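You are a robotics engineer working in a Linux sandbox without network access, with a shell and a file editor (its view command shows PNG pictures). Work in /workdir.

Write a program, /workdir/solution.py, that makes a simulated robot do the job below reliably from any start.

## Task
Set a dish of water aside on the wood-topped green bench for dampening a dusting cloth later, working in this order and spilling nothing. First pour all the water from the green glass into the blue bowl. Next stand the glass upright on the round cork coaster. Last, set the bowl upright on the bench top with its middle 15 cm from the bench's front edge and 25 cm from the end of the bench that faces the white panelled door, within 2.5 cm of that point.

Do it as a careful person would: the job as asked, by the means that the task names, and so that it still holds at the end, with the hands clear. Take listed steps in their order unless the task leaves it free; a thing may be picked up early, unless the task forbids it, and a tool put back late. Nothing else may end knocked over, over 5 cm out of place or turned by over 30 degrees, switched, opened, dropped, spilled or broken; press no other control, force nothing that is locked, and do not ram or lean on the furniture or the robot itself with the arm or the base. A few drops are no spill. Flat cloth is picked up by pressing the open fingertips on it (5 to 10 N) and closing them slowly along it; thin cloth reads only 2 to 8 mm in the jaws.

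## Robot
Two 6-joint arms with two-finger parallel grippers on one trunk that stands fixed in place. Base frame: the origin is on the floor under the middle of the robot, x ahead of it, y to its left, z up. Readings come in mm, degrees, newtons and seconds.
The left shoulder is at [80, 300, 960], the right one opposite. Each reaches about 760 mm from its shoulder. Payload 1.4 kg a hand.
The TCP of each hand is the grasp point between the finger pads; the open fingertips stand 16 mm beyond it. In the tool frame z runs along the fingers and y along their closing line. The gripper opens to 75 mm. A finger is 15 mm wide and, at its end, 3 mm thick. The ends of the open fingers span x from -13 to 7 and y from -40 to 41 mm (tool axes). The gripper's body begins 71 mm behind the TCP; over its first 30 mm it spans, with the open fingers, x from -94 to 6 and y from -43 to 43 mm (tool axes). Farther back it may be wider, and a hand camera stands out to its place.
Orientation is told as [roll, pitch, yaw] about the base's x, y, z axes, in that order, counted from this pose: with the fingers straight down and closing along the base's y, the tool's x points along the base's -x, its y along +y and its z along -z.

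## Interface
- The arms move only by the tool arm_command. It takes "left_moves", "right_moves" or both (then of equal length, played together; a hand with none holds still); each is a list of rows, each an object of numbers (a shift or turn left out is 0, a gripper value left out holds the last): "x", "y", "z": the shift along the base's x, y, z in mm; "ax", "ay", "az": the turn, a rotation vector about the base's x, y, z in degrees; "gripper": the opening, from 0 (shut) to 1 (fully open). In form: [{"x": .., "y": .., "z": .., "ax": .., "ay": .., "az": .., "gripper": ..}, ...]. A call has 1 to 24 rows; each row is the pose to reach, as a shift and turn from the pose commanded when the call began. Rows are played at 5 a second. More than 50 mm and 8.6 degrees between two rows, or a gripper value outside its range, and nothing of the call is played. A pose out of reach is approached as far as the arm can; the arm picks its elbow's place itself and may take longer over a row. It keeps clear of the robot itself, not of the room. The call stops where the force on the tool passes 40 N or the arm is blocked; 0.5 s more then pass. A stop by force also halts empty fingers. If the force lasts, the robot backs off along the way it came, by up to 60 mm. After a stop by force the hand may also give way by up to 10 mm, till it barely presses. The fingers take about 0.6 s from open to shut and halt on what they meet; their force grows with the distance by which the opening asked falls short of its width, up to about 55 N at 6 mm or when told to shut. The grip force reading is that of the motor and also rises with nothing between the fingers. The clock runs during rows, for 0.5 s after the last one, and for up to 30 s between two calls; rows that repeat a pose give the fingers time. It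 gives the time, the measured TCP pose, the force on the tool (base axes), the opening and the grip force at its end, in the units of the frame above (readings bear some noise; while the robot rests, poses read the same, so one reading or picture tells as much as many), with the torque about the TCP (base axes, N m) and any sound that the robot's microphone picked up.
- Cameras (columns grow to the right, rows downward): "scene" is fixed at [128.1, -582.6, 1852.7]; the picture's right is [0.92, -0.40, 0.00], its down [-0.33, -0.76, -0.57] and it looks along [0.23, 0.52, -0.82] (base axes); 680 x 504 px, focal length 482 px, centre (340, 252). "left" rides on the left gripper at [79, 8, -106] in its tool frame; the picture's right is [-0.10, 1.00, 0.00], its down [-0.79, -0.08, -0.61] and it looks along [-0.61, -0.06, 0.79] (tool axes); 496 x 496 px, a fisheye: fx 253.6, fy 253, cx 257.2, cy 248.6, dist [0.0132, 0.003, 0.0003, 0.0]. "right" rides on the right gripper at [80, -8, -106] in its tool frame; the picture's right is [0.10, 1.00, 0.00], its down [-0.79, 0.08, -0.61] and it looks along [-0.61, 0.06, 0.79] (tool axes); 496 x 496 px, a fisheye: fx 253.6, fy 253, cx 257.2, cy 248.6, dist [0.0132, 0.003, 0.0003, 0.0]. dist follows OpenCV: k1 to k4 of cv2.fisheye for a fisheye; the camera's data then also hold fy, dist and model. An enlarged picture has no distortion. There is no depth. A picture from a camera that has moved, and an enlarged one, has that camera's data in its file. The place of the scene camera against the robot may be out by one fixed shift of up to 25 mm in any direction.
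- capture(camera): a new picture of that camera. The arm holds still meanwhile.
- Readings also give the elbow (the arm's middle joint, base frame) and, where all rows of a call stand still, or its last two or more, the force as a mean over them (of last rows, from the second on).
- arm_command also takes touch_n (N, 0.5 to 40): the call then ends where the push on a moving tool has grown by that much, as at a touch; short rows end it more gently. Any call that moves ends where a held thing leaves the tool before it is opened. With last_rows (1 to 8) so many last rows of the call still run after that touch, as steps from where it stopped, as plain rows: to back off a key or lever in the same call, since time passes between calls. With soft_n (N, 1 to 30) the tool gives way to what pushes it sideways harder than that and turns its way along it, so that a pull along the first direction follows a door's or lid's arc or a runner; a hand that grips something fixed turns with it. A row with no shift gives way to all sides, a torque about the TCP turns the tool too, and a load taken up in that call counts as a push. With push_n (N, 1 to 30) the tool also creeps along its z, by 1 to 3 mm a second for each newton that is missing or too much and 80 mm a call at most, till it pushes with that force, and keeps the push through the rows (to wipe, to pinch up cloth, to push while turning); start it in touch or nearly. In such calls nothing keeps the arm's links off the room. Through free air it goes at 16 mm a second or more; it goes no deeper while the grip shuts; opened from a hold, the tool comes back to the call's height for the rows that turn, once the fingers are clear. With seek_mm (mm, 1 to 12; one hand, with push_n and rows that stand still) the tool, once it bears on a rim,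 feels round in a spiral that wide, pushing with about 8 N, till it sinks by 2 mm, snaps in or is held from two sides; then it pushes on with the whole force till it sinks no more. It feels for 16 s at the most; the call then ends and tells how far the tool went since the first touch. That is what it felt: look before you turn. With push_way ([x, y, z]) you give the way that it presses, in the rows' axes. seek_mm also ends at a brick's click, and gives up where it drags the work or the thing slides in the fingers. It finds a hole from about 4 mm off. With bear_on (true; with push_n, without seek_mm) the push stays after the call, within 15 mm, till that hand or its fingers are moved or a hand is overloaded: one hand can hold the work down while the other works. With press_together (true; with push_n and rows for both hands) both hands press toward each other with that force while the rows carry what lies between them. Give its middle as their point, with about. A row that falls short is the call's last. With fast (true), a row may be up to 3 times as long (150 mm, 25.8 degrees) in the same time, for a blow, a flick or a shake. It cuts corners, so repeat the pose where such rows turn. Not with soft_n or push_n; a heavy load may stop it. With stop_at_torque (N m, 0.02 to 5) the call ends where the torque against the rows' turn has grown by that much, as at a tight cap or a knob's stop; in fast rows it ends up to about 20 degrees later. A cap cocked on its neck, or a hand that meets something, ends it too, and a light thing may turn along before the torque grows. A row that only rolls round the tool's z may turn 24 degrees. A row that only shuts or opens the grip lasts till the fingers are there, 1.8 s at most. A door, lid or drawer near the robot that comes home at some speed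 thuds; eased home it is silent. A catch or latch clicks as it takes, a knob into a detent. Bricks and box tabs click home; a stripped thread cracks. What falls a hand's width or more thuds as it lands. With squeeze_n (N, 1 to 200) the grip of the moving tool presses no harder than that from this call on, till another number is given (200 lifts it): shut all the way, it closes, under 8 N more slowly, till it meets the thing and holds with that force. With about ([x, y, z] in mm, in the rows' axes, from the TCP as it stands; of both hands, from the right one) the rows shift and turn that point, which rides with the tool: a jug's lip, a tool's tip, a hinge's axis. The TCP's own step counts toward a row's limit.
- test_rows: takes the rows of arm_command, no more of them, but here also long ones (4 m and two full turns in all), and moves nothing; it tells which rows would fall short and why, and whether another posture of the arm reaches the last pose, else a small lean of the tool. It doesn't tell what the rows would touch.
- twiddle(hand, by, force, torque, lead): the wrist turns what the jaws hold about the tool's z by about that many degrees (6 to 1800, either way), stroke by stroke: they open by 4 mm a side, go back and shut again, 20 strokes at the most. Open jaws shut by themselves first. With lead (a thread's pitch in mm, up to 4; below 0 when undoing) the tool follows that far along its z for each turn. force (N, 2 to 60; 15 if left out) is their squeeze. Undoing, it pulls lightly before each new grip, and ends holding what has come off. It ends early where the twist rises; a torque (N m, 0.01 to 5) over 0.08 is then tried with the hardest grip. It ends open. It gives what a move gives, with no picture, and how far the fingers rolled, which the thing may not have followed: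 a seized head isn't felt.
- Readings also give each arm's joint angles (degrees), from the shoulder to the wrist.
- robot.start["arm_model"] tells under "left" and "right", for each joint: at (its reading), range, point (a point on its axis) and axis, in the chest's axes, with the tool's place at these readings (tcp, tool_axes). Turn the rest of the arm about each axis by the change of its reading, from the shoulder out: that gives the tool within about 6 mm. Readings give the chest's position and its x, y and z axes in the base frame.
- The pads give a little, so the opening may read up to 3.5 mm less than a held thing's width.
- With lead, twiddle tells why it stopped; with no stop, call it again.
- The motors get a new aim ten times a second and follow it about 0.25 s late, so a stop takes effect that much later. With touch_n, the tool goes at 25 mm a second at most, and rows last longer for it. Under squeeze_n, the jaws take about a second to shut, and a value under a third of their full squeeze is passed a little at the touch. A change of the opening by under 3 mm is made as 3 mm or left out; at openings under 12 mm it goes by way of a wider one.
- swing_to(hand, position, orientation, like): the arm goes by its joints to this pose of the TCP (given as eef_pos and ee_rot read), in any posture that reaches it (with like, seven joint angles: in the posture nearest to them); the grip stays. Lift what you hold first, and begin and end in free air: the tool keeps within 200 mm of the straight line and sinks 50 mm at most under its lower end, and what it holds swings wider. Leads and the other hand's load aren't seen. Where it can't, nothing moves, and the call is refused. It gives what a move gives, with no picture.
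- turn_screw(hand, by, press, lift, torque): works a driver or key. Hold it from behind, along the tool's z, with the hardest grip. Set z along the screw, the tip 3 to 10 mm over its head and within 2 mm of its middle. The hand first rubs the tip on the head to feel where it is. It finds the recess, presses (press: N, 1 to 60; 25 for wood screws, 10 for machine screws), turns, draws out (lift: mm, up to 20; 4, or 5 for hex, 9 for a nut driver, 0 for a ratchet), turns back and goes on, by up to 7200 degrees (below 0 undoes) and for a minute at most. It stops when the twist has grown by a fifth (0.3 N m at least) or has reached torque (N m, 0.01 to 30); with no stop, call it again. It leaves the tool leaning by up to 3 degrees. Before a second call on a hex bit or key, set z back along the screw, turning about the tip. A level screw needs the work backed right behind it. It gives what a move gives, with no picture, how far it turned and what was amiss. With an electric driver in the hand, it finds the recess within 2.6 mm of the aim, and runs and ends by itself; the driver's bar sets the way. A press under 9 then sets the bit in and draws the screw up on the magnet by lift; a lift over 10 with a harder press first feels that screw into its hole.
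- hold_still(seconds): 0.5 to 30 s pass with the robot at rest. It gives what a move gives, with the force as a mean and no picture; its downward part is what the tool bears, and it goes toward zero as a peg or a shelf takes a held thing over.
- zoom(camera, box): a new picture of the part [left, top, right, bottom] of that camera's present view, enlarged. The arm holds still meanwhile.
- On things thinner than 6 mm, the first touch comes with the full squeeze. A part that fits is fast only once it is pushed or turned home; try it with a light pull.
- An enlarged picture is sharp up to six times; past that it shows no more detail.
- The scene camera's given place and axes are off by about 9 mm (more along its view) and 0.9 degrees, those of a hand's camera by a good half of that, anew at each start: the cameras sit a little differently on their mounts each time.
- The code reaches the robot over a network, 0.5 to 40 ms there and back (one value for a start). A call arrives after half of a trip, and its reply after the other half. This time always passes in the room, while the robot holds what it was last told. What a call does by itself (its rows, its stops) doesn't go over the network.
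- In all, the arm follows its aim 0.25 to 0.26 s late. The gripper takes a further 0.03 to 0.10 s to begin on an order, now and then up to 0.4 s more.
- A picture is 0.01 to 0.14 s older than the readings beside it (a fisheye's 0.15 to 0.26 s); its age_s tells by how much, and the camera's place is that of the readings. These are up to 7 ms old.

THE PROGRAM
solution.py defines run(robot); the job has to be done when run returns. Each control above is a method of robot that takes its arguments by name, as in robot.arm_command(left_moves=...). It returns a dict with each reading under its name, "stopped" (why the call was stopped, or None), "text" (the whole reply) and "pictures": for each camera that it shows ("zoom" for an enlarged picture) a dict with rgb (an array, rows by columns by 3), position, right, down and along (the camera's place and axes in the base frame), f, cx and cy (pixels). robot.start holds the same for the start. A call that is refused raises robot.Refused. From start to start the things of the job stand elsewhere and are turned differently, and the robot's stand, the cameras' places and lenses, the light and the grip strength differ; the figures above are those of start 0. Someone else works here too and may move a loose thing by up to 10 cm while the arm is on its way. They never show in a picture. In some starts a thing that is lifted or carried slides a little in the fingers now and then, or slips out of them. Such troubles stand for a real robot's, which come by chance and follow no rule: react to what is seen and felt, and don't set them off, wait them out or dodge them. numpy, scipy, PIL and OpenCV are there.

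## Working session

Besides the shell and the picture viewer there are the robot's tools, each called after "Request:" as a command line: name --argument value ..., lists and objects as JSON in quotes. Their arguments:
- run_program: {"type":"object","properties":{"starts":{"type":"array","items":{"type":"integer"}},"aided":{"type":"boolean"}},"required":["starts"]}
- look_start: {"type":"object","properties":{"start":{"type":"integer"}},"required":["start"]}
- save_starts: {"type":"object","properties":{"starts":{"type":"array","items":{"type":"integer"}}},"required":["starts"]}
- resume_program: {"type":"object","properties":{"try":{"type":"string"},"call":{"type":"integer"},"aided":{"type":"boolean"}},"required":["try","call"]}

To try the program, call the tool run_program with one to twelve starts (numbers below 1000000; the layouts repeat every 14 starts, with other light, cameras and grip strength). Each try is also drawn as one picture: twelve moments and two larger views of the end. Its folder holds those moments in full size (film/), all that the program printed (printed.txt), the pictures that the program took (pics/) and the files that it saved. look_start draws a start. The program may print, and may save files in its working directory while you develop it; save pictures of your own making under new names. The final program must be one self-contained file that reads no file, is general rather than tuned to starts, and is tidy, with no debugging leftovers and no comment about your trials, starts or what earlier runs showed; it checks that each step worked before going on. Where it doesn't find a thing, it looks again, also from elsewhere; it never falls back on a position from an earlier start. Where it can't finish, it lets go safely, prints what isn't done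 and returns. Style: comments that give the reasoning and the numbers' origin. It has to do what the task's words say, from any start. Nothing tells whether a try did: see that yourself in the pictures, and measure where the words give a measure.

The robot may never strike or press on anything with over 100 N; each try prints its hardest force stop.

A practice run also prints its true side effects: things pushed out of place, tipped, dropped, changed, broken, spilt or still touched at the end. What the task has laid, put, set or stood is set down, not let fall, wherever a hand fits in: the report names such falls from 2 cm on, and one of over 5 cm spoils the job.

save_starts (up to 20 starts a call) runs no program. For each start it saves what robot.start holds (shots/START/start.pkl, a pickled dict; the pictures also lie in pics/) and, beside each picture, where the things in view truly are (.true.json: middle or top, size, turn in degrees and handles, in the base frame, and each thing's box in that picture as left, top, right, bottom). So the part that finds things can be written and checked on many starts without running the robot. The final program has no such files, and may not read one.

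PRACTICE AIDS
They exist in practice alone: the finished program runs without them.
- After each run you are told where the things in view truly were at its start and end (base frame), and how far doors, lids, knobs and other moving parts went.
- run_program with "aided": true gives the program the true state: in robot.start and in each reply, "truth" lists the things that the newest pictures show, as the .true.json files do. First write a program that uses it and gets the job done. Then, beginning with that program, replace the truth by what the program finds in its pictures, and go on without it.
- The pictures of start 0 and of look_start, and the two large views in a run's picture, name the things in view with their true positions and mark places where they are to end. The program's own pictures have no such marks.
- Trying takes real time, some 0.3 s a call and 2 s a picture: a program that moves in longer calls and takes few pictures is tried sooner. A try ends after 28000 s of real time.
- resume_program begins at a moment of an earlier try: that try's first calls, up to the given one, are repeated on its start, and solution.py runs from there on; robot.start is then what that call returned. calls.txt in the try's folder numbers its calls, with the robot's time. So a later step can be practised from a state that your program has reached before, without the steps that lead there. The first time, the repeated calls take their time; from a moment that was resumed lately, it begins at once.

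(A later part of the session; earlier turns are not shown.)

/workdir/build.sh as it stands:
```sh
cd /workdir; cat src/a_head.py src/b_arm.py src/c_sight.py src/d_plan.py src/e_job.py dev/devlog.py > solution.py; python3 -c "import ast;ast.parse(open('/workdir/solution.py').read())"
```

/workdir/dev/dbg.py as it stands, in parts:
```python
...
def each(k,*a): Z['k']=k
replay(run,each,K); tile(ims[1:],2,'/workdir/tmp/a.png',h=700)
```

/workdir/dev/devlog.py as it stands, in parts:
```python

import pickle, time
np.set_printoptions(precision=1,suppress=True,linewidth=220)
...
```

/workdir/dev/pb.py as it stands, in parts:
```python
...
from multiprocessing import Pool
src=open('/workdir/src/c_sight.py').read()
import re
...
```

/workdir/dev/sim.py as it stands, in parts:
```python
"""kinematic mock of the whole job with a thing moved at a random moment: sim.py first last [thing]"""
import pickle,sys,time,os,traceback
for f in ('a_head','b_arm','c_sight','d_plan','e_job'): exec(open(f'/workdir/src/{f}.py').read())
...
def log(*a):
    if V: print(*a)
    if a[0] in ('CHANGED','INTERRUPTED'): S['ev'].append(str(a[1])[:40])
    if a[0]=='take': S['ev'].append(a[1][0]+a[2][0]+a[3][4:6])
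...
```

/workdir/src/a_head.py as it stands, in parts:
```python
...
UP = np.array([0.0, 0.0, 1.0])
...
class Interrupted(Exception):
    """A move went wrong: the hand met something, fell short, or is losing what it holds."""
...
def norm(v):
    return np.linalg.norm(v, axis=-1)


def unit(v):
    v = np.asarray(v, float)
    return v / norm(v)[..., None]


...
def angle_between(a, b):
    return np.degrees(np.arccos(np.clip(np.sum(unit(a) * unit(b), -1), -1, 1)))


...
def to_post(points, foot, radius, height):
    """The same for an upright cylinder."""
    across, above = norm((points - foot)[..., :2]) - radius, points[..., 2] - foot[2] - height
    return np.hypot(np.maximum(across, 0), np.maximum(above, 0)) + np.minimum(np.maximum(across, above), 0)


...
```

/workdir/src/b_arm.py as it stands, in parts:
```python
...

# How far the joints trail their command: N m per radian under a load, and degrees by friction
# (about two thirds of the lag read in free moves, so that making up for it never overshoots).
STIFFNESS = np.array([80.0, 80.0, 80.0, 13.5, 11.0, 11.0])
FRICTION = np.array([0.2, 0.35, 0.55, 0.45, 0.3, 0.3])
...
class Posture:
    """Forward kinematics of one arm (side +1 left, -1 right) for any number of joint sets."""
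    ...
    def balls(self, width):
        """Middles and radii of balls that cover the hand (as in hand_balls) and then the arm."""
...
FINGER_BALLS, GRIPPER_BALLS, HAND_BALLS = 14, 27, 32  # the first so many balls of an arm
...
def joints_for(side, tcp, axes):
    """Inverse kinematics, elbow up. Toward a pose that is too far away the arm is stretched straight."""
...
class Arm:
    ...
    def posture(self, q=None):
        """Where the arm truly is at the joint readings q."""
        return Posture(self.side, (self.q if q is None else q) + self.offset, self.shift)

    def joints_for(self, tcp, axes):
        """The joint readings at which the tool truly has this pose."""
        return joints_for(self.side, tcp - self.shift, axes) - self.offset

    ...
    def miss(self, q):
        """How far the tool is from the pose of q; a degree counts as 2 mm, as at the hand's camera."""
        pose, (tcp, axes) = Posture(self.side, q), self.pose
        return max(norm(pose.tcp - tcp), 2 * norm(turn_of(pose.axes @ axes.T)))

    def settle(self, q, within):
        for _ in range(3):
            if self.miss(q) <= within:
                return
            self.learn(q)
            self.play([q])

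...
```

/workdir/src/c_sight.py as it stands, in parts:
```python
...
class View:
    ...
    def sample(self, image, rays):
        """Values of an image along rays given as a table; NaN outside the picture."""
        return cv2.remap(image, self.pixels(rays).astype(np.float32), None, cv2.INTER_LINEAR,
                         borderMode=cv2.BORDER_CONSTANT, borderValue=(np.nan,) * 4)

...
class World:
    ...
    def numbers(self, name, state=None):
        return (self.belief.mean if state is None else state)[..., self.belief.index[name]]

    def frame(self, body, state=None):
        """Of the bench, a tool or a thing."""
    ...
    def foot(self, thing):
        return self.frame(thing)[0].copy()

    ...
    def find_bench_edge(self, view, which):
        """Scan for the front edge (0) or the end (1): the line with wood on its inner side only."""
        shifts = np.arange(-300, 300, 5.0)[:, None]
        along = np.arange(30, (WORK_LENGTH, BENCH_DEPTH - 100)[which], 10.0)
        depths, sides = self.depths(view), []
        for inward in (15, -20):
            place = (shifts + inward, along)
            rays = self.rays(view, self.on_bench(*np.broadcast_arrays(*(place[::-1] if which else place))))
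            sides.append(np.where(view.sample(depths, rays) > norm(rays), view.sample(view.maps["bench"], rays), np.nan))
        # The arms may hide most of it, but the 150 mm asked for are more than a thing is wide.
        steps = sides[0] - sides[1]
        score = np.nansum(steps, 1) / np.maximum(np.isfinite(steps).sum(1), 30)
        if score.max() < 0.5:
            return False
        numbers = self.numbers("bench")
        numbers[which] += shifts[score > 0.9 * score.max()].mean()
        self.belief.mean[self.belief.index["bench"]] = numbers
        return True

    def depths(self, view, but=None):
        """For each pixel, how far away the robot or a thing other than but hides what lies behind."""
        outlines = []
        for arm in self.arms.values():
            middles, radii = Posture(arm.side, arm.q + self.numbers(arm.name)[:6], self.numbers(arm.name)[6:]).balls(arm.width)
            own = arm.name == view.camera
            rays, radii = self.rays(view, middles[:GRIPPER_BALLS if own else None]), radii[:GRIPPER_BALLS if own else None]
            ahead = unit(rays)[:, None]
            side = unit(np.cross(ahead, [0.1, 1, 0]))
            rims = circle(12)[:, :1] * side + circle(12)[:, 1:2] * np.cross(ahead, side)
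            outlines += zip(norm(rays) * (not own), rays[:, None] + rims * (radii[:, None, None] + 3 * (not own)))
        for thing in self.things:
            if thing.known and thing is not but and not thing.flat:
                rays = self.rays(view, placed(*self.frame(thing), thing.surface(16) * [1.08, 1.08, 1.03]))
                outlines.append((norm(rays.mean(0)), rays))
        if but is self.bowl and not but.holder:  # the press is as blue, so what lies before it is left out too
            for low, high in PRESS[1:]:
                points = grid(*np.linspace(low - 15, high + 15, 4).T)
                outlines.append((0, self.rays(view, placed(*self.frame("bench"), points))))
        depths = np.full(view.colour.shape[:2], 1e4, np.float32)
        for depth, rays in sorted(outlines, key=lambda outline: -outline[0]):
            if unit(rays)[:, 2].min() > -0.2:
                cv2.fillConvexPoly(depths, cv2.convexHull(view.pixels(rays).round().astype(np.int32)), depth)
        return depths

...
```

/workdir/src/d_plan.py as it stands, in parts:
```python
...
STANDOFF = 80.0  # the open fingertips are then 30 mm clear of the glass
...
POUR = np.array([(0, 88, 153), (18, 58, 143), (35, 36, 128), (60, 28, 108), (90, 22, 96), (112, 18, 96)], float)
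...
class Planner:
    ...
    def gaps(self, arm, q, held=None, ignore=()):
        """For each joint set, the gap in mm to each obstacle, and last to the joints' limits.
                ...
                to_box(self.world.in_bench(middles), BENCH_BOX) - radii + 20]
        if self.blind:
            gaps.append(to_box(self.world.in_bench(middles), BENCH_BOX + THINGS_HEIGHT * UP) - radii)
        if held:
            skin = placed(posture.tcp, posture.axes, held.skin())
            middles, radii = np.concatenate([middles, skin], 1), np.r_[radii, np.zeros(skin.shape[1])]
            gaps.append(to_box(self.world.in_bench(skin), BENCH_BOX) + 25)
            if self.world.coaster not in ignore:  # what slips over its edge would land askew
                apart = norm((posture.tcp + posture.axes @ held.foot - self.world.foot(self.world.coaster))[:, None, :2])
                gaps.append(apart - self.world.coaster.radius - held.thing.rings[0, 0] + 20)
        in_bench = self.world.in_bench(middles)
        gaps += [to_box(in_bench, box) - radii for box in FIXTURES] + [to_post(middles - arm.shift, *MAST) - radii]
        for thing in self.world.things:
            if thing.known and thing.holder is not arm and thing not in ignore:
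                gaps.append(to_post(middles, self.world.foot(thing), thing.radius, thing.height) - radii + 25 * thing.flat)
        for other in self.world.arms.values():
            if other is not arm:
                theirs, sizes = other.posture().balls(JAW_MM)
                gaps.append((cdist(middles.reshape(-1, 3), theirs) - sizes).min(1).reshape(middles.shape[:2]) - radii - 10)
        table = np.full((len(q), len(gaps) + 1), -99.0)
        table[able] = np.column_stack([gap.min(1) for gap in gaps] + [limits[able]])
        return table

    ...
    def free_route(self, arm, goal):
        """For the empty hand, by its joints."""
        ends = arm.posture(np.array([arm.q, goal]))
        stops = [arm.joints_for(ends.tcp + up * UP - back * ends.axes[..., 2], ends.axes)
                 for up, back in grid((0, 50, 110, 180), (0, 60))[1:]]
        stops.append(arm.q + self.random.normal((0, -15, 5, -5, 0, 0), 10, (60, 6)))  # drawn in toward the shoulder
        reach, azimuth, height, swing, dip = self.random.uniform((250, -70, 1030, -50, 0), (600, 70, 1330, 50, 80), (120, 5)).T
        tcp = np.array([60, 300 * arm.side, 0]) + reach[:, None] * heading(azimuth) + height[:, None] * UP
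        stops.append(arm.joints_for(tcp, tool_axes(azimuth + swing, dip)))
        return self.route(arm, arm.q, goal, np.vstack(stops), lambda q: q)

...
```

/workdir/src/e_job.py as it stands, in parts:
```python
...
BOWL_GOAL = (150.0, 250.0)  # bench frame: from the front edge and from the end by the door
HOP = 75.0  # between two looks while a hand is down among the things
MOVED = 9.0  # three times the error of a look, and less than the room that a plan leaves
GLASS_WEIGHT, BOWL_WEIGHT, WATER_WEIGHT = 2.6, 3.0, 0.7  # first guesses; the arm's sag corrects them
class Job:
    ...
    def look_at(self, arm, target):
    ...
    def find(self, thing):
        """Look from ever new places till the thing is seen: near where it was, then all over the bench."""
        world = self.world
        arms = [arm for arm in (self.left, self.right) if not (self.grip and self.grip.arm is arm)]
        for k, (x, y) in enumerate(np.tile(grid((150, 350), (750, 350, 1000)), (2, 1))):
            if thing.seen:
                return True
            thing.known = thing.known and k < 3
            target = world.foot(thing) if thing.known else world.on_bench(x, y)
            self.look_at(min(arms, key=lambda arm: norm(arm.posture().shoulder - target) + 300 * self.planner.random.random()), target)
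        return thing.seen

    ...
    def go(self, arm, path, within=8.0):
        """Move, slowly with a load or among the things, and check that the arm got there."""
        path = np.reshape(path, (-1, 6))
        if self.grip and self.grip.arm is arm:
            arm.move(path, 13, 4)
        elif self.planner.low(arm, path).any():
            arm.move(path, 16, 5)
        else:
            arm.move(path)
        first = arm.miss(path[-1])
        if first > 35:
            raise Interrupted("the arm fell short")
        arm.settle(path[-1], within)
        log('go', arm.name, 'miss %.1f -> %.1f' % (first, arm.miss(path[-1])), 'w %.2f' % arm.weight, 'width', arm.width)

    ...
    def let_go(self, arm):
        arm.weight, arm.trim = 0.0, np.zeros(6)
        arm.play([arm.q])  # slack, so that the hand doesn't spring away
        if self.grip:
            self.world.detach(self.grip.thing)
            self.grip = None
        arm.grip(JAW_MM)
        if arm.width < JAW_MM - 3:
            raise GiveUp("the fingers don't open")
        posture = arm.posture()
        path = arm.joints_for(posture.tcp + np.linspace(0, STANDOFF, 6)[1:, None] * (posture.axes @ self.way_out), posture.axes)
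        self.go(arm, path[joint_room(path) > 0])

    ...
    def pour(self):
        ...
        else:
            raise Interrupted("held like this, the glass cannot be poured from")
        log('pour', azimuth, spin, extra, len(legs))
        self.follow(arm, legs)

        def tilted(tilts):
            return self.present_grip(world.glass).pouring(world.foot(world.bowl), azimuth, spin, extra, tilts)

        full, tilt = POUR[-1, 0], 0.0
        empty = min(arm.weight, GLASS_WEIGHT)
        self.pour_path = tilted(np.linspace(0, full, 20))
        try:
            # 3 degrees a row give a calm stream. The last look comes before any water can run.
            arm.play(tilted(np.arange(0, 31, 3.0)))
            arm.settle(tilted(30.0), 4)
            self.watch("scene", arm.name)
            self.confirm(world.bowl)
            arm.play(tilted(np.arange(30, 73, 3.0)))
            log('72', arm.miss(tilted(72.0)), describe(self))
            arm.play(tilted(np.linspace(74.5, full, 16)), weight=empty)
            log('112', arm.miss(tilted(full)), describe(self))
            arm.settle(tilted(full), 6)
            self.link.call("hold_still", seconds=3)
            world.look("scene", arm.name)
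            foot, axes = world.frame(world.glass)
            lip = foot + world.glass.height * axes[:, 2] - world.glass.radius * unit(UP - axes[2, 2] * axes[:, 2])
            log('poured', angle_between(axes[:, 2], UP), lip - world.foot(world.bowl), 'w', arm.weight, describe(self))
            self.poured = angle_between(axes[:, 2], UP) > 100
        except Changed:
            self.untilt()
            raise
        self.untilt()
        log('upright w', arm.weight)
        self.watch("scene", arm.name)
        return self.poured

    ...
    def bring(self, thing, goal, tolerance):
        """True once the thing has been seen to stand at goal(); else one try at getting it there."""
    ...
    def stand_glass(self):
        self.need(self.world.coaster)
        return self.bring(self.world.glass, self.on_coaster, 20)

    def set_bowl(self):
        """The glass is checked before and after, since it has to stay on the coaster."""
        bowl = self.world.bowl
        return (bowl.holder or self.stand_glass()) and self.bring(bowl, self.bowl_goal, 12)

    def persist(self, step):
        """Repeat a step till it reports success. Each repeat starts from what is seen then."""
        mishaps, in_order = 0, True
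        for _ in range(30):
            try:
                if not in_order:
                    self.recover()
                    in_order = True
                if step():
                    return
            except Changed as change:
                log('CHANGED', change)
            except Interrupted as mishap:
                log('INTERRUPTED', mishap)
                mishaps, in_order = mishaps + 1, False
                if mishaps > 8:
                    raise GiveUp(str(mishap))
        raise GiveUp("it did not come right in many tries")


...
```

```bash
cd /workdir && python3 - <<'E'
def sub(p,pairs):
    s=open(p).read()
    for a,b in pairs:
        assert s.count(a)==1,(p,a,s.count(a))
        s=s.replace(a,b)
    open(p,'w').write(s)
sub('src/e_job.py',[
('''            self.look_at(min(arms, key=lambda arm: norm(arm.posture().shoulder - target) + 300 * self.planner.random.random()), target)
''','''            # Mostly the nearer hand looks, now and then the other.
            far = [norm(arm.posture().shoulder - target) + self.planner.random.uniform(0, 300) for arm in arms]
            self.look_at(arms[np.argmin(far)], target)
'''),
('''        first = arm.miss(path[-1])
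        if first > 35:
            raise Interrupted("the arm fell short")
''','''        first = arm.miss(path[-1])  #DEV
        if arm.miss(path[-1]) > 35:  # more than sag and friction can account for
            raise Interrupted("the arm fell short")
'''),
('''        first = arm.miss(path[-1])
        arm.settle(path[-1], 4)
''','''        first = arm.miss(path[-1])  #DEV
        arm.settle(path[-1], 4)
'''),
('''        path = arm.joints_for(posture.tcp + np.linspace(0, STANDOFF, 6)[1:, None] * (posture.axes @ self.way_out), posture.axes)
''','''        back = np.linspace(0, STANDOFF, 6)[1:, None] * (posture.axes @ self.way_out)
        path = arm.joints_for(posture.tcp + back, posture.axes)
'''),
('''        full, tilt = POUR[-1, 0], 0.0
        empty = min(arm.weight, GLASS_WEIGHT)
''','''        full, empty = POUR[-1, 0], min(arm.weight, GLASS_WEIGHT)
'''),
('''            foot, axes = world.frame(world.glass)
            lip = foot + world.glass.height * axes[:, 2] - world.glass.radius * unit(UP - axes[2, 2] * axes[:, 2])
''','''            foot, axes = world.frame(world.glass)  #DEV
            lip = foot + world.glass.height * axes[:, 2] - world.glass.radius * unit(UP - axes[2, 2] * axes[:, 2])  #DEV
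'''),
('''            self.poured = angle_between(axes[:, 2], UP) > 100
''','''            # The wall flares by 3 degrees, so at 100 it slopes down well enough to leave no water.
            self.poured = angle_between(world.frame(world.glass)[1][:, 2], UP) > 100
'''),
('''            except Changed as change:
                log('CHANGED', change)
''','''            except Changed:
                log('CHANGED', sys.exc_info()[1])
                continue
'''),
('''        return self.bring(self.world.glass, self.on_coaster, 20)
''','''        glass, coaster = self.world.glass, self.world.coaster
        return self.bring(glass, self.on_coaster, coaster.radius - glass.rings[0, 0])  # wholly on it
'''),
('''self.bring(bowl, self.bowl_goal, 12)''','''self.bring(bowl, self.bowl_goal, BOWL_TOLERANCE)'''),
('''HOP = 75.0''','''BOWL_TOLERANCE = 12.0  # half of what is allowed; the rest is for the error of the look
HOP = 75.0'''),
])
sub('src/c_sight.py',[
('''            sides.append(np.where(view.sample(depths, rays) > norm(rays), view.sample(view.maps["bench"], rays), np.nan))
''','''            in_view = view.sample(depths, rays) > norm(rays)
            sides.append(np.where(in_view, view.sample(view.maps["bench"], rays), np.nan))
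'''),
('''            middles, radii = Posture(arm.side, arm.q + self.numbers(arm.name)[:6], self.numbers(arm.name)[6:]).balls(arm.width)
            own = arm.name == view.camera
            rays, radii = self.rays(view, middles[:GRIPPER_BALLS if own else None]), radii[:GRIPPER_BALLS if own else None]
''','''            errors, own = self.numbers(arm.name), arm.name == view.camera
            middles, radii = Posture(arm.side, arm.q + errors[:6], errors[6:]).balls(arm.width)
            count = GRIPPER_BALLS if own else len(radii)  # the rest of its own arm is behind a camera
            rays, radii = self.rays(view, middles[:count]), radii[:count]
'''),
])
sub('src/d_plan.py',[
('''                gaps.append(to_post(middles, self.world.foot(thing), thing.radius, thing.height) - radii + 25 * thing.flat)
''','''                apart = to_post(middles, self.world.foot(thing), thing.radius, thing.height)
                gaps.append(apart - radii + 25 * thing.flat)
'''),
('''                gaps.append((cdist(middles.reshape(-1, 3), theirs) - sizes).min(1).reshape(middles.shape[:2]) - radii - 10)
''','''                apart = (cdist(middles.reshape(-1, 3), theirs) - sizes).min(1)
                gaps.append(apart.reshape(middles.shape[:2]) - radii - 10)
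'''),
('''                apart = norm((posture.tcp + posture.axes @ held.foot - self.world.foot(self.world.coaster))[:, None, :2])
''','''                feet = posture.tcp + posture.axes @ held.foot
                apart = norm((feet - self.world.foot(self.world.coaster))[:, None, :2])
'''),
('''        reach, azimuth, height, swing, dip = self.random.uniform((250, -70, 1030, -50, 0), (600, 70, 1330, 50, 80), (120, 5)).T
''','''        least, most = (250, -70, 1030, -50, 0), (600, 70, 1330, 50, 80)  # anywhere over the bench
        reach, azimuth, height, swing, dip = self.random.uniform(least, most, (120, 5)).T
'''),
])
sub('src/b_arm.py',[
('''# How far the joints trail their command: N m per radian under a load, and degrees by friction
# (about two thirds of the lag read in free moves, so that making up for it never overshoots).
''','''# How far the joints trail their command: N m per radian under a load, and degrees by friction
# (two thirds of their lag in a free move, so that making up for it never overshoots).
'''),
])
sub('dev/devlog.py',[('import pickle, time','import pickle, time, sys')])
E
sed -i 's/^import pickle,sys,time,os,traceback/import pickle,sys,time,os,traceback/' dev/sim.py
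cat > final.sh <<'E'
cd /workdir; cat src/a_head.py src/b_arm.py src/c_sight.py src/d_plan.py src/e_job.py | grep -v '#DEV' | grep -vE '^\s*log\(' > solution.py; python3 -c "import ast;ast.parse(open('/workdir/solution.py').read())"
E
sh final.sh; wc -l solution.py; awk 'length>120{print FILENAME":"FNR": "length}' solution.py; python3 -m pyflakes solution.py 2>&1 | head; grep -n "log\b\|DEV\|debug\|stats\|tried\b\|self.edges" solution.py
```

```text
1632 solution.py
python3.13: No module named pyflakes
399:# A tint is a set of weights on log red, green and blue that gives more inside an outline than
468:    Hues are log ratios counted from those of the bench's wood, which takes out the camera's
496:        logs = np.log(self.colour)
523:        values = np.log(colours) @ tint[0]
807:        # Inside it is tried at two depths, since one may fall on a stripe or a highlight.
1033:    return 12 * np.log(np.maximum(room, 1)) - (swing / 30) ** 2 - (roll / 70) ** 2
```

```bash
cd /workdir/dev && OMP_NUM_THREADS=1 timeout 560 python3 sim.py 0 28 2>&1 | cut -c1-200
```

```text
ok   0 L0 glass (([541,  76]), ([607,  36]), 'early') looks 35 7s ['lg22', 'rb36']  
ok   1 L1 glass (([691,  61]), ([745,  24]), 'early') looks 37 6s ['lg5 ', 'the glass has moved', 'lg5 ', 'rb36']  
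ok   2 L2 glass (([377, 123]), ([455, 152]), 'early') looks 34 6s ['lg22', 'rb36']  
ok   3 L3 glass (([466, 451]), ([542, 488]), 'early') looks 40 6s ['lg22', 'rb36']  
ok   4 L4 glass (([678, 111]), ([761, 166]), 'early') looks 40 5s ['lg5 ', 'rb36']  
ok   5 L5 glass (([441, 124]), ([506, 113]), 'early') looks 34 6s ['lg22', 'rb36']  
ok   6 L6 glass (([443,  70]), ([398,  32]), 'early') looks 35 9s ['lg22', 'the glass has moved', 'lg5 ', 'rb36']  
ok   7 L7 glass (([439, 242]), ([492, 219]), 'early') looks 35 5s ['lg22', 'rb36']  
ok   8 L8 glass (([501, 396]), ([545, 433]), 'early') looks 43 5s ['lg5 ', 'rb36']  
ok   9 L9 glass (([510, 307]), ([590, 339]), 'early') looks 36 7s ['lg22', 'the glass has moved', 'lg22', 'rb47']  
ok   10 L10 glass (([430, 264]), ([484, 293]), 'early') looks 37 4s ['lg10', 'rb36']  
ok   11 L11 glass (([676, 105]), ([707, 146]), 'early') looks 38 4s ['lg5 ', 'the glass has moved', 'lg5 ', 'rb47']  
ok   12 L12 glass (([512, 271]), ([610, 269]), 'early') looks 37 6s ['lg5 ', 'the glass has moved', 'lg5 ', 'rb36']  
ok   13 L13 glass (([388, 299]), ([383, 217]), 'early') looks 38 5s ['lg10', 'rb36']  
ok   14 L0 bowl (([ 403, -113]), ([ 449, -163]), 'early') looks 38 9s ['lg22', 'the bowl has moved', 'lg22', 'rb36']  
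ok   15 L1 bowl (([543,  -2]), ([573,  81]), 'early') looks 46 16s ['lg5 ', 'rb36']  
ok   16 L2 bowl (([445, -15]), ([492,  50]), 'early') looks 39 14s ['lg5 ', 'the bowl has moved', 'lg5 ', 'rb36']  
ok   17 L3 bowl (([499,  61]), ([550,  17]), 'early') looks 41 4s ['lg5 ', 'rb36']  
ok   18 L4 bowl (([ 576, -154]), ([ 628, -183]), 'early') looks 39 2s ['lg5 ', 'rb36']  
ok   19 L5 bowl (([448, -25]), ([489, -87]), 'early') looks 34 6s ['lg10', 'the bowl has moved', 'lg22', 'rb36']  
ok   20 L6 bowl (([ 474, -108]), ([552, -51]), 'early') looks 35 4s ['lg22', 'rb36']  
ok   21 L7 bowl (([ 446, -119]), ([ 440, -191]), 'held') looks 37 4s ['lg10', 'the bowl has moved', 'rb36']  
ok   22 L8 bowl (([480,  46]), ([488, -19]), 'early') looks 39 4s ['lg5 ', 'rb36']  
ok   23 L9 bowl (([454, 151]), ([527,  89]), 'early') looks 34 6s ['lg22', 'the bowl has moved', 'lg22', 'rb36']  
ok   24 L10 bowl (([496, 111]), ([526, 195]), 'early') looks 41 5s ['lg10', 'the bowl has moved', 'lg5 ', 'rb36']  
ok   25 L11 bowl (([ 540, -113]), ([ 574, -153]), 'held') looks 38 3s ['lg5 ', 'the bowl has moved', 'rb36']  
ok   26 L12 bowl (([613, -19]), ([637,  42]), 'early') looks 46 14s ['lg5 ', 'rb36']  
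ok   27 L13 bowl (([483,  55]), ([500,   7]), 'held') looks 37 4s ['lg10', 'the bowl has moved', 'rb36']  
```

Request:
run_program --starts '[1000,1001,1002,1003,1004,1005,1006,1007,1008,1009,1010,1011]'

```text
start 1000: the program ran to its end; ended at 204 s after 124 calls; force stops 0; side effects: none; picture: runs/029_start1000/film.png
truly, at the start (base frame, mm): water glass middle [443.0, 70.0, 965.0], turned 89.0 degrees; stoneware bowl middle [474.0, -108.0, 931.0], turned -42.0 degrees; cork coaster middle [579.0, 219.0, 903.0], turned 41.0 degrees; empty can middle [388.0, 390.0, 961.0], turned -110.0 degrees
truly, at the end (base frame, mm): water glass middle [583.0, 219.0, 971.0], turned 100.0 degrees; stoneware bowl middle [478.0, -227.0, 931.0], turned -61.0 degrees; cork coaster middle [579.0, 219.0, 903.0], turned 41.0 degrees; utility bench top top [617.0, 380.0, 900.0], turned -90.0 degrees; empty can middle [388.0, 390.0, 961.0], turned -110.0 degrees; can press ram middle [724.0, 550.0, 957.0], slid to -0.0 (shut -1.0, open 107.0)
truly, parts that move: can press ram slides from -1 (shut) to 107 (open) mm: -0 at the start, -0 to -0 on the way, -0 at the end
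Done: the water is in the bowl, the glass on the coaster and the bowl at its place.

start 1001: the program ran to its end; ended at 211 s after 125 calls; force stops 0; side effects: none; picture: runs/029_start1001/film.png
truly, at the start (base frame, mm): water glass middle [439.0, 242.0, 965.0], turned 105.0 degrees; stoneware bowl middle [446.0, -119.0, 931.0], turned 142.0 degrees; cork coaster middle [611.0, 170.0, 903.0], turned 161.0 degrees; utility bench top top [617.0, 380.0, 900.0], turned -90.0 degrees; empty can middle [450.0, 444.0, 961.0], turned -110.0 degrees
truly, at the end (base frame, mm): water glass middle [619.0, 165.0, 971.0], turned 86.0 degrees; stoneware bowl middle [476.0, -228.0, 931.0], turned 124.0 degrees; cork coaster middle [611.0, 170.0, 903.0], turned 160.0 degrees; utility bench top top [617.0, 380.0, 900.0], turned -90.0 degrees; empty can middle [450.0, 444.0, 961.0], turned -110.0 degrees; can press ram middle [724.0, 550.0, 957.0], slid to -0.0 (shut -1.0, open 107.0)
truly, parts that move: can press ram slides from -1 (shut) to 107 (open) mm: -0 at the start, -0 to -0 on the way, -0 at the end
Done: the water is in the bowl, the glass on the coaster and the bowl at its place.

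start 1002: the program ran to its end; ended at 247 s after 144 calls; force stops 0; side effects: none; picture: runs/029_start1002/film.png
truly, at the start (base frame, mm): water glass middle [501.0, 396.0, 965.0], turned -165.0 degrees; stoneware bowl middle [480.0, 46.0, 931.0], turned 12.0 degrees; cork coaster middle [626.0, 533.0, 903.0], turned -54.0 degrees; utility bench top top [617.0, 480.0, 900.0], turned -90.0 degrees; empty can middle [450.0, 560.0, 961.0], turned -110.0 degrees; pecan middle [431.0, 865.0, 913.0], turned -99.0 degrees; closet door middle [349.0, -884.0, 999.0], turned to 0.0 degrees (shut 0.0, open 100.0); pecan middle [468.0, 861.0, 913.0], turned -90.0 degrees
truly, at the end (base frame, mm): water glass middle [631.0, 536.0, 971.0], turned -138.0 degrees; stoneware bowl middle [477.0, -128.0, 931.0], turned -7.0 degrees; cork coaster middle [626.0, 533.0, 903.0], turned -54.0 degrees; utility bench top top [617.0, 480.0, 900.0], turned -90.0 degrees; empty can middle [450.0, 560.0, 961.0], turned -110.0 degrees; can press ram middle [724.0, 650.0, 957.0], slid to -0.0 (shut -1.0, open 107.0); can press lever middle [820.0, 650.0, 1246.0], turned to -0.0 degrees (shut 0.0, open 80.0); pecan middle [506.0, 863.0, 913.0], turned -95.0 degrees; pecan middle [468.0, 861.0, 913.0], turned -90.0 degrees; pecan middle [535.0, 865.0, 913.0], turned -94.0 degrees
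truly, parts that move: closet door turns from 0 (shut) to 100 (open) degrees: 0 at the start, 0 to 0 on the way, 0 at the end; can press ram slides from -1 (shut) to 107 (open) mm: -0 at the start, -0 to -0 on the way, -0 at the end; can press lever turns from 0 (shut) to 80 (open) degrees: -0 at the start, -0 to -0 on the way, -0 at the end
Done: the water is in the bowl, the glass on the coaster and the bowl at its place.

start 1003: the program ran to its end; ended at 236 s after 136 calls; force stops 0; side effects: none; picture: runs/029_start1003/film.png
truly, at the start (base frame, mm): water glass middle [510.0, 307.0, 965.0], turned -42.0 degrees; stoneware bowl middle [454.0, 151.0, 931.0], turned 165.0 degrees; cork coaster middle [698.0, 429.0, 903.0], turned 149.0 degrees; utility bench top top [667.0, 480.0, 900.0], turned -90.0 degrees; empty can middle [500.0, 568.0, 961.0], turned -110.0 degrees
truly, at the end (base frame, mm): water glass middle [701.0, 428.0, 971.0], turned -20.0 degrees; stoneware bowl middle [526.0, -127.0, 931.0], turned 125.0 degrees; cork coaster middle [698.0, 429.0, 903.0], turned 149.0 degrees; utility bench top top [667.0, 480.0, 900.0], turned -90.0 degrees; empty can middle [500.0, 568.0, 961.0], turned -110.0 degrees; can press ram middle [774.0, 650.0, 957.0], slid to -0.0 (shut -1.0, open 107.0)
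truly, parts that move: can press ram slides from -1 (shut) to 107 (open) mm: -0 at the start, -0 to -0 on the way, -0 at the end; can press lever turns from 0 (shut) to 80 (open) degrees: -0 at the start, -0 to -0 on the way, -0 at the end
Done: the water is in the bowl, the glass on the coaster and the bowl at its place.

start 1004: the program ran to its end; ended at 241 s after 137 calls; force stops 0; side effects: none; picture: runs/029_start1004/film.png
truly, at the start (base frame, mm): water glass middle [430.0, 264.0, 965.0], turned 75.0 degrees; stoneware bowl middle [496.0, 111.0, 931.0], turned -127.0 degrees; cork coaster middle [726.0, 269.0, 903.0], turned -142.0 degrees; utility bench top top [667.0, 430.0, 900.0], turned -90.0 degrees; empty can middle [500.0, 493.0, 961.0], turned -110.0 degrees; utility bench nut cupboard door middle [389.0, 429.0, 475.0], turned to 0.0 degrees (shut 0.0, open 100.0)
truly, at the end (base frame, mm): water glass middle [731.0, 267.0, 971.0], turned 84.0 degrees; stoneware bowl middle [527.0, -179.0, 931.0], turned -159.0 degrees; cork coaster middle [726.0, 269.0, 903.0], turned -142.0 degrees; utility bench top top [667.0, 430.0, 900.0], turned -90.0 degrees; empty can middle [500.0, 493.0, 961.0], turned -110.0 degrees
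truly, parts that move: utility bench nut cupboard door turns from 0 (shut) to 100 (open) degrees: 0 at the start, 0 to 0 on the way, 0 at the end; can press ram slides from -1 (shut) to 107 (open) mm: -0 at the start, -0 to -0 on the way, -0 at the end; can press lever turns from 0 (shut) to 80 (open) degrees: -0 at the start, -0 to -0 on the way, -0 at the end
Done: the water is in the bowl, the glass on the coaster and the bowl at its place.

start 1005: the program ran to its end; ended at 240 s after 134 calls; force stops 0; side effects: none; picture: runs/029_start1005/film.png
truly, at the start (base frame, mm): water glass middle [676.0, 105.0, 965.0], turned -14.0 degrees; stoneware bowl middle [540.0, -113.0, 931.0], turned 93.0 degrees; cork coaster middle [808.0, 206.0, 903.0], turned 40.0 degrees; utility bench top top [767.0, 380.0, 900.0], turned -90.0 degrees; empty can middle [600.0, 307.0, 961.0], turned -110.0 degrees; utility bench nut cupboard door middle [489.0, 379.0, 475.0], turned to 0.0 degrees (shut 0.0, open 100.0); utility bench cleaning cupboard door middle [489.0, -180.0, 475.0], turned to 0.0 degrees (shut 0.0, open 100.0)
truly, at the end (base frame, mm): water glass middle [810.0, 207.0, 971.0], turned 6.0 degrees; stoneware bowl middle [627.0, -226.0, 931.0], turned 59.0 degrees; cork coaster middle [808.0, 206.0, 903.0], turned 40.0 degrees; utility bench top top [767.0, 380.0, 900.0], turned -90.0 degrees; empty can middle [600.0, 307.0, 961.0], turned -110.0 degrees; can press ram middle [874.0, 550.0, 957.0], slid to -0.0 (shut -1.0, open 107.0); can press lever middle [970.0, 550.0, 1246.0], turned to -0.0 degrees (shut 0.0, open 80.0)
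truly, parts that move: utility bench nut cupboard door turns from 0 (shut) to 100 (open) degrees: 0 at the start, 0 to 0 on the way, 0 at the end; utility bench cleaning cupboard door turns from 0 (shut) to 100 (open) degrees: 0 at the start, 0 to 0 on the way, 0 at the end; can press ram slides from -1 (shut) to 107 (open) mm: -0 at the start, -0 to -0 on the way, -0 at the end; can press lever turns from 0 (shut) to 80 (open) degrees: -0 at the start, -0 to -0 on the way, -0 at the end
Done: the water is in the bowl, the glass on the coaster and the bowl at its place.

start 1006: the program ran to its end; ended at 234 s after 142 calls; force stops 0; side effects: none; picture: runs/029_start1006/film.png
truly, at the start (base frame, mm): water glass middle [512.0, 271.0, 965.0], turned -87.0 degrees; stoneware bowl middle [613.0, -19.0, 931.0], turned 44.0 degrees; cork coaster middle [784.0, 256.0, 903.0], turned -26.0 degrees; utility bench top top [767.0, 380.0, 900.0], turned -90.0 degrees; empty can middle [600.0, 485.0, 961.0], turned -110.0 degrees; utility bench cleaning cupboard door middle [489.0, -180.0, 475.0], turned to 0.0 degrees (shut 0.0, open 100.0)
truly, at the end (base frame, mm): water glass middle [793.0, 253.0, 971.0], turned -97.0 degrees; stoneware bowl middle [629.0, -226.0, 931.0], turned 27.0 degrees; cork coaster middle [784.0, 256.0, 903.0], turned -26.0 degrees; utility bench top top [767.0, 380.0, 900.0], turned -90.0 degrees; empty can middle [600.0, 485.0, 961.0], turned -110.0 degrees; can press ram middle [874.0, 550.0, 957.0], slid to -0.0 (shut -1.0, open 107.0)
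truly, parts that move: utility bench cleaning cupboard door turns from 0 (shut) to 100 (open) degrees: 0 at the start, 0 to 0 on the way, 0 at the end; can press ram slides from -1 (shut) to 107 (open) mm: -0 at the start, -0 to -0 on the way, -0 at the end; can press lever turns from 0 (shut) to 80 (open) degrees: -0 at the start, -0 to -0 on the way, -0 at the end
Done: the water is in the bowl, the glass on the coaster and the bowl at its place.

start 1007: the program ran to its end; ended at 233 s after 132 calls; force stops 0; side effects: none; picture: runs/029_start1007/film.png
truly, at the start (base frame, mm): water glass middle [388.0, 299.0, 965.0], turned 165.0 degrees; stoneware bowl middle [483.0, 55.0, 931.0], turned 102.0 degrees; cork coaster middle [630.0, 332.0, 903.0], turned 109.0 degrees; utility bench top top [617.0, 380.0, 900.0], turned -90.0 degrees; empty can middle [450.0, 530.0, 961.0], turned -110.0 degrees; pecan middle [431.0, 765.0, 913.0], turned -99.0 degrees; pecan middle [468.0, 761.0, 913.0], turned -90.0 degrees; pecan middle [506.0, 763.0, 913.0], turned -95.0 degrees; pecan middle [431.0, 822.0, 913.0], turned -92.0 degrees; pecan middle [535.0, 765.0, 913.0], turned -94.0 degrees; pecan middle [473.0, 821.0, 913.0], turned -82.0 degrees
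truly, at the end (base frame, mm): water glass middle [633.0, 332.0, 971.0], turned 165.0 degrees; stoneware bowl middle [481.0, -230.0, 931.0], turned 74.0 degrees; cork coaster middle [630.0, 332.0, 903.0], turned 109.0 degrees; utility bench top top [617.0, 380.0, 900.0], turned -90.0 degrees; empty can middle [450.0, 530.0, 961.0], turned -110.0 degrees; can press ram middle [724.0, 550.0, 957.0], slid to -0.0 (shut -1.0, open 107.0); can press lever middle [820.0, 550.0, 1246.0], turned to -0.0 degrees (shut 0.0, open 80.0); pecan middle [468.0, 761.0, 913.0], turned -90.0 degrees; pecan middle [506.0, 763.0, 913.0], turned -95.0 degrees; pecan middle [535.0, 765.0, 913.0], turned -94.0 degrees; pecan middle [431.0, 765.0, 913.0], turned -99.0 degrees
truly, parts that move: can press ram slides from -1 (shut) to 107 (open) mm: -0 at the start, -0 to -0 on the way, -0 at the end; can press lever turns from 0 (shut) to 80 (open) degrees: -0 at the start, -0 to -0 on the way, -0 at the end
Done: the water is in the bowl, the glass on the coaster and the bowl at its place.

start 1008: the program ran to its end; ended at 221 s after 126 calls; force stops 0; side effects: none; picture: runs/029_start1008/film.png
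truly, at the start (base frame, mm): water glass middle [541.0, 76.0, 965.0], turned -130.0 degrees; stoneware bowl middle [403.0, -113.0, 931.0], turned -110.0 degrees; cork coaster middle [613.0, 265.0, 903.0], turned 46.0 degrees; utility bench top top [617.0, 380.0, 900.0], turned -90.0 degrees; empty can middle [450.0, 311.0, 961.0], turned -110.0 degrees
truly, at the end (base frame, mm): water glass middle [617.0, 264.0, 971.0], turned -80.0 degrees; stoneware bowl middle [479.0, -228.0, 931.0], turned -129.0 degrees; cork coaster middle [614.0, 265.0, 903.0], turned 46.0 degrees; utility bench top top [617.0, 380.0, 900.0], turned -90.0 degrees; empty can middle [450.0, 311.0, 961.0], turned -110.0 degrees
truly, parts that move: can press ram slides from -1 (shut) to 107 (open) mm: -0 at the start, -0 to -0 on the way, -0 at the end; can press lever turns from 0 (shut) to 80 (open) degrees: -0 at the start, -0 to -0 on the way, -0 at the end
Done: the water is in the bowl, the glass on the coaster and the bowl at its place.

start 1009: the program ran to its end; ended at 239 s after 132 calls; force stops 0; side effects: none; picture: runs/029_start1009/film.png
truly, at the start (base frame, mm): water glass middle [691.0, 61.0, 965.0], turned -132.0 degrees; stoneware bowl middle [543.0, -2.0, 931.0], turned 98.0 degrees; cork coaster middle [559.0, 257.0, 903.0], turned -109.0 degrees; utility bench top top [767.0, 380.0, 900.0], turned -90.0 degrees; empty can middle [542.0, 390.0, 961.0], turned -110.0 degrees; utility bench nut cupboard door middle [489.0, 379.0, 475.0], turned to 0.0 degrees (shut 0.0, open 100.0); utility bench cleaning cupboard door middle [489.0, -180.0, 475.0], turned to 0.0 degrees (shut 0.0, open 100.0)
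truly, at the end (base frame, mm): water glass middle [561.0, 259.0, 971.0], turned -101.0 degrees; stoneware bowl middle [630.0, -229.0, 931.0], turned 60.0 degrees; cork coaster middle [559.0, 257.0, 903.0], turned -109.0 degrees; utility bench top top [767.0, 380.0, 900.0], turned -90.0 degrees; empty can middle [542.0, 390.0, 961.0], turned -110.0 degrees
truly, parts that move: utility bench nut cupboard door turns from 0 (shut) to 100 (open) degrees: 0 at the start, 0 to 0 on the way, 0 at the end; utility bench cleaning cupboard door turns from 0 (shut) to 100 (open) degrees: 0 at the start, 0 to 0 on the way, 0 at the end; can press ram slides from -1 (shut) to 107 (open) mm: -0 at the start, -0 to -0 on the way, -0 at the end
Done: the water is in the bowl, the glass on the coaster and the bowl at its place.

start 1010: the program ran to its end; ended at 231 s after 131 calls; force stops 0; side effects: none; picture: runs/029_start1010/film.png
truly, at the start (base frame, mm): water glass middle [377.0, 123.0, 965.0], turned -107.0 degrees; stoneware bowl middle [445.0, -15.0, 931.0], turned 158.0 degrees; cork coaster middle [614.0, 307.0, 903.0], turned 180.0 degrees; utility bench top top [617.0, 430.0, 900.0], turned -90.0 degrees; empty can middle [450.0, 330.0, 961.0], turned -110.0 degrees
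truly, at the end (base frame, mm): water glass middle [618.0, 310.0, 971.0], turned -47.0 degrees; stoneware bowl middle [480.0, -176.0, 931.0], turned 139.0 degrees; cork coaster middle [614.0, 307.0, 903.0], turned 179.0 degrees; utility bench top top [617.0, 430.0, 900.0], turned -90.0 degrees; empty can middle [450.0, 330.0, 961.0], turned -110.0 degrees; can press ram middle [724.0, 600.0, 957.0], slid to -0.0 (shut -1.0, open 107.0); can press lever middle [820.0, 600.0, 1246.0], turned to -0.0 degrees (shut 0.0, open 80.0)
truly, parts that move: can press ram slides from -1 (shut) to 107 (open) mm: -0 at the start, -0 to -0 on the way, -0 at the end; can press lever turns from 0 (shut) to 80 (open) degrees: -0 at the start, -0 to -0 on the way, -0 at the end
Done: the water is in the bowl, the glass on the coaster and the bowl at its place.

start 1011: the program ran to its end; ended at 257 s after 151 calls; force stops 0; side effects: none; picture: runs/029_start1011/film.png
truly, at the start (base frame, mm): water glass middle [466.0, 452.0, 965.0], turned -57.0 degrees; stoneware bowl middle [499.0, 61.0, 931.0], turned 59.0 degrees; cork coaster middle [749.0, 375.0, 903.0], turned 114.0 degrees; utility bench top top [667.0, 430.0, 900.0], turned -90.0 degrees; empty can middle [500.0, 575.0, 961.0], turned -110.0 degrees; pecan middle [481.0, 815.0, 913.0], turned -99.0 degrees; pecan middle [518.0, 811.0, 913.0], turned -90.0 degrees; pecan middle [481.0, 872.0, 913.0], turned -92.0 degrees; pecan middle [556.0, 813.0, 913.0], turned -95.0 degrees; pecan middle [523.0, 871.0, 913.0], turned -82.0 degrees; pecan middle [585.0, 815.0, 913.0], turned -94.0 degrees; pecan tray middle [540.0, 870.0, 909.0], turned -90.0 degrees; pecan middle [487.0,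 924.0, 913.0], turned -90.0 degrees; pecan middle [556.0, 872.0, 913.0], turned -99.0 degrees; pecan middle [520.0, 922.0, 913.0], turned -95.0 degrees; pecan middle [583.0, 868.0, 913.0], turned -90.0 degrees
truly, at the end (base frame, mm): water glass middle [750.0, 372.0, 971.0], turned -71.0 degrees; stoneware bowl middle [529.0, -179.0, 931.0], turned 26.0 degrees; cork coaster middle [749.0, 375.0, 903.0], turned 114.0 degrees; utility bench top top [667.0, 430.0, 900.0], turned -90.0 degrees; empty can middle [500.0, 575.0, 961.0], turned -110.0 degrees; can press ram middle [774.0, 600.0, 957.0], slid to -0.0 (shut -1.0, open 107.0); can press lever middle [870.0, 600.0, 1246.0], turned to -0.0 degrees (shut 0.0, open 80.0); pecan middle [518.0, 811.0, 913.0], turned -90.0 degrees
truly, parts that move: can press ram slides from -1 (shut) to 107 (open) mm: -0 at the start, -0 to -0 on the way, -0 at the end; can press lever turns from 0 (shut) to 80 (open) degrees: -0 at the start, -0 to -0 on the way, -0 at the end
Done: the water is in the bowl, the glass on the coaster and the bowl at its place.
```

```bash
cd /workdir && cp solution.py tmp/solution_final_029.py && ls runs/029_start1006/film runs/029_start1006/pics | head -40; tail -5 runs/029_start1006/calls.txt | cut -c1-200
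```

```text
runs/029_start1006/film:
00_0s.png
01_16s.png
02_33s.png
03_51s.png
04_74s.png
05_93s.png
06_122s.png
07_137s.png
08_167s.png
09_192s.png
10_234s.png
11_234s.png

runs/029_start1006/pics:
000_left.json
000_left.png
000_right.json
000_right.png
000_scene.json
000_scene.png
001_scene.json
001_scene.png
005_scene.json
005_scene.png
006_right.json
006_right.png
010_scene.json
010_scene.png
011_left.json
011_left.png
013_scene.json
013_scene.png
014_right.json
014_right.png
016_scene.json
016_scene.png
017_left.json
017_left.png
019_scene.json
138 226.7 s capture
139 230.4 s arm_command
140 233.5 s arm_command
141 233.5 s capture
142 234.0 s capture
```

View /workdir/runs/029_start1006/film.png

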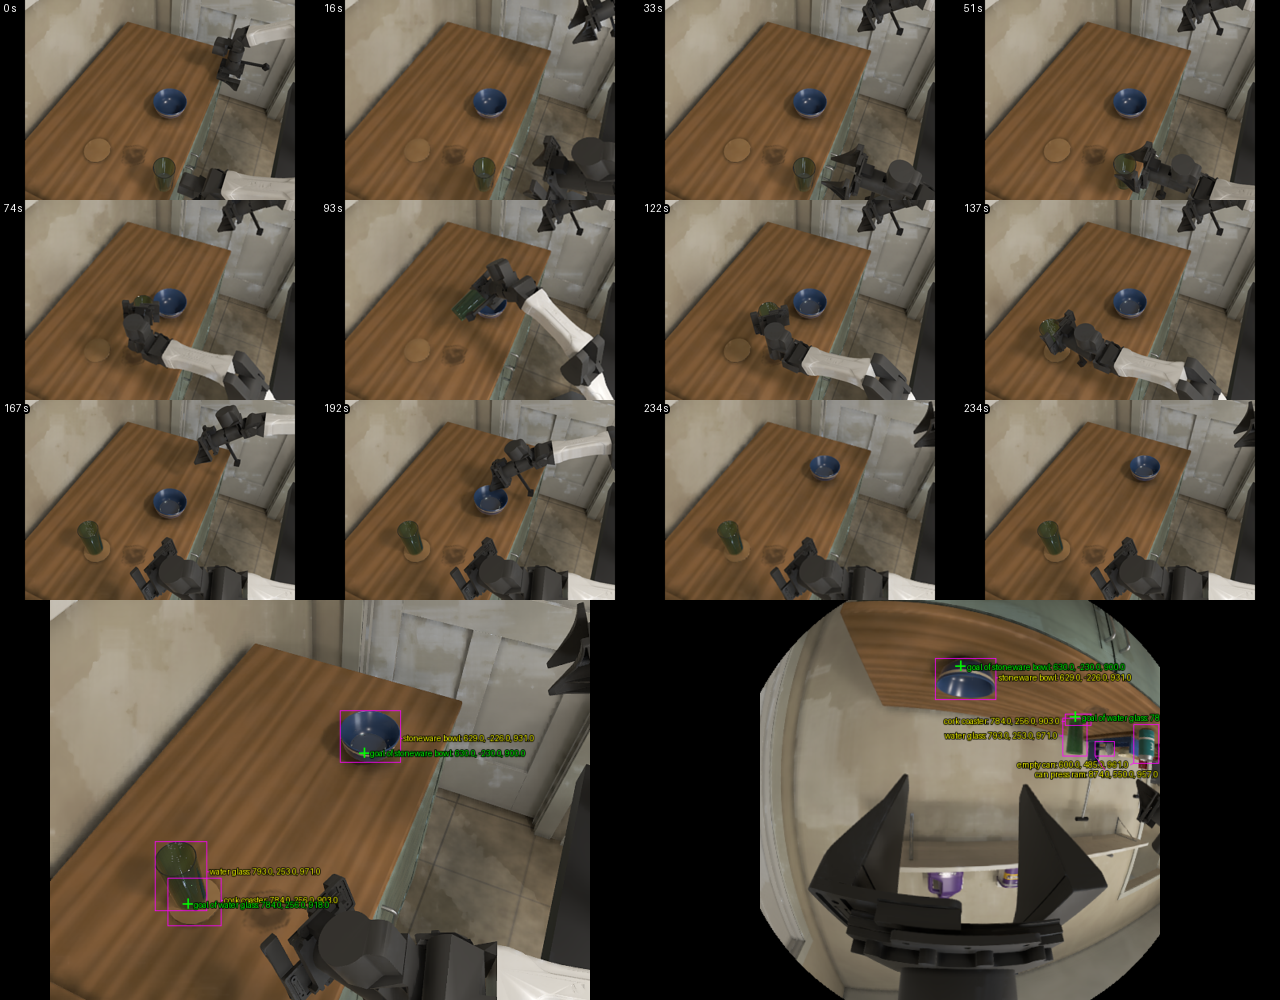

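```bash
cd /workdir && cat > dev/wv.py <<'E'
"""montage: for each run, the glass in the hand before and after the pour, and the bowl at the end"""
import sys,glob,json,cv2,numpy as np
rows=[]
for d in sys.argv[1:]:
    calls=[l.split() for l in open(d+'/calls.txt') if l[0].isdigit()]
    h=[int(c[0]) for c in calls if c[-1]=='hold_still'][-1]
    L=sorted(glob.glob(d+'/pics/*_left.png')); n=lambda p:int(p.split('/')[-1][:3])
    before=[p for p in L if n(p)<h][-2]; at=[p for p in L if n(p)>h][0]; after=[p for p in L if n(p)>h][1]
    R=sorted(glob.glob(d+'/pics/*_right.png'))
    ims=[cv2.resize(cv2.imread(p)[60:436,60:436],(200,200),interpolation=cv2.INTER_AREA) for p in (before,at,after)]
    s=cv2.imread(sorted(glob.glob(d+'/pics/*_scene.png'))[-1]).astype(np.float32)+4
    b=cv2.GaussianBlur(((s[...,0]/s[...,2]>1.35)&(s[...,0]>50)).astype(np.float32),(0,0),14); y,x=np.unravel_index(b.argmax(),b.shape)
    ims.append(cv2.resize(cv2.getRectSubPix((s-4).astype(np.uint8),(100,100),(float(x),float(y))),(200,200),interpolation=cv2.INTER_CUBIC))
    r=np.hstack(ims); cv2.putText(r,d.split('start')[-1],(3,15),0,.5,(0,255,255),1); rows.append(r)
rows+=[np.zeros_like(rows[0])]*(len(rows)%2)
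cv2.imwrite('/workdir/tmp/a.png',np.vstack([np.hstack(rows[k:k+2]) for k in range(0,len(rows),2)]))
E
python3 dev/wv.py runs/029_*
```

```text
(no output)
```

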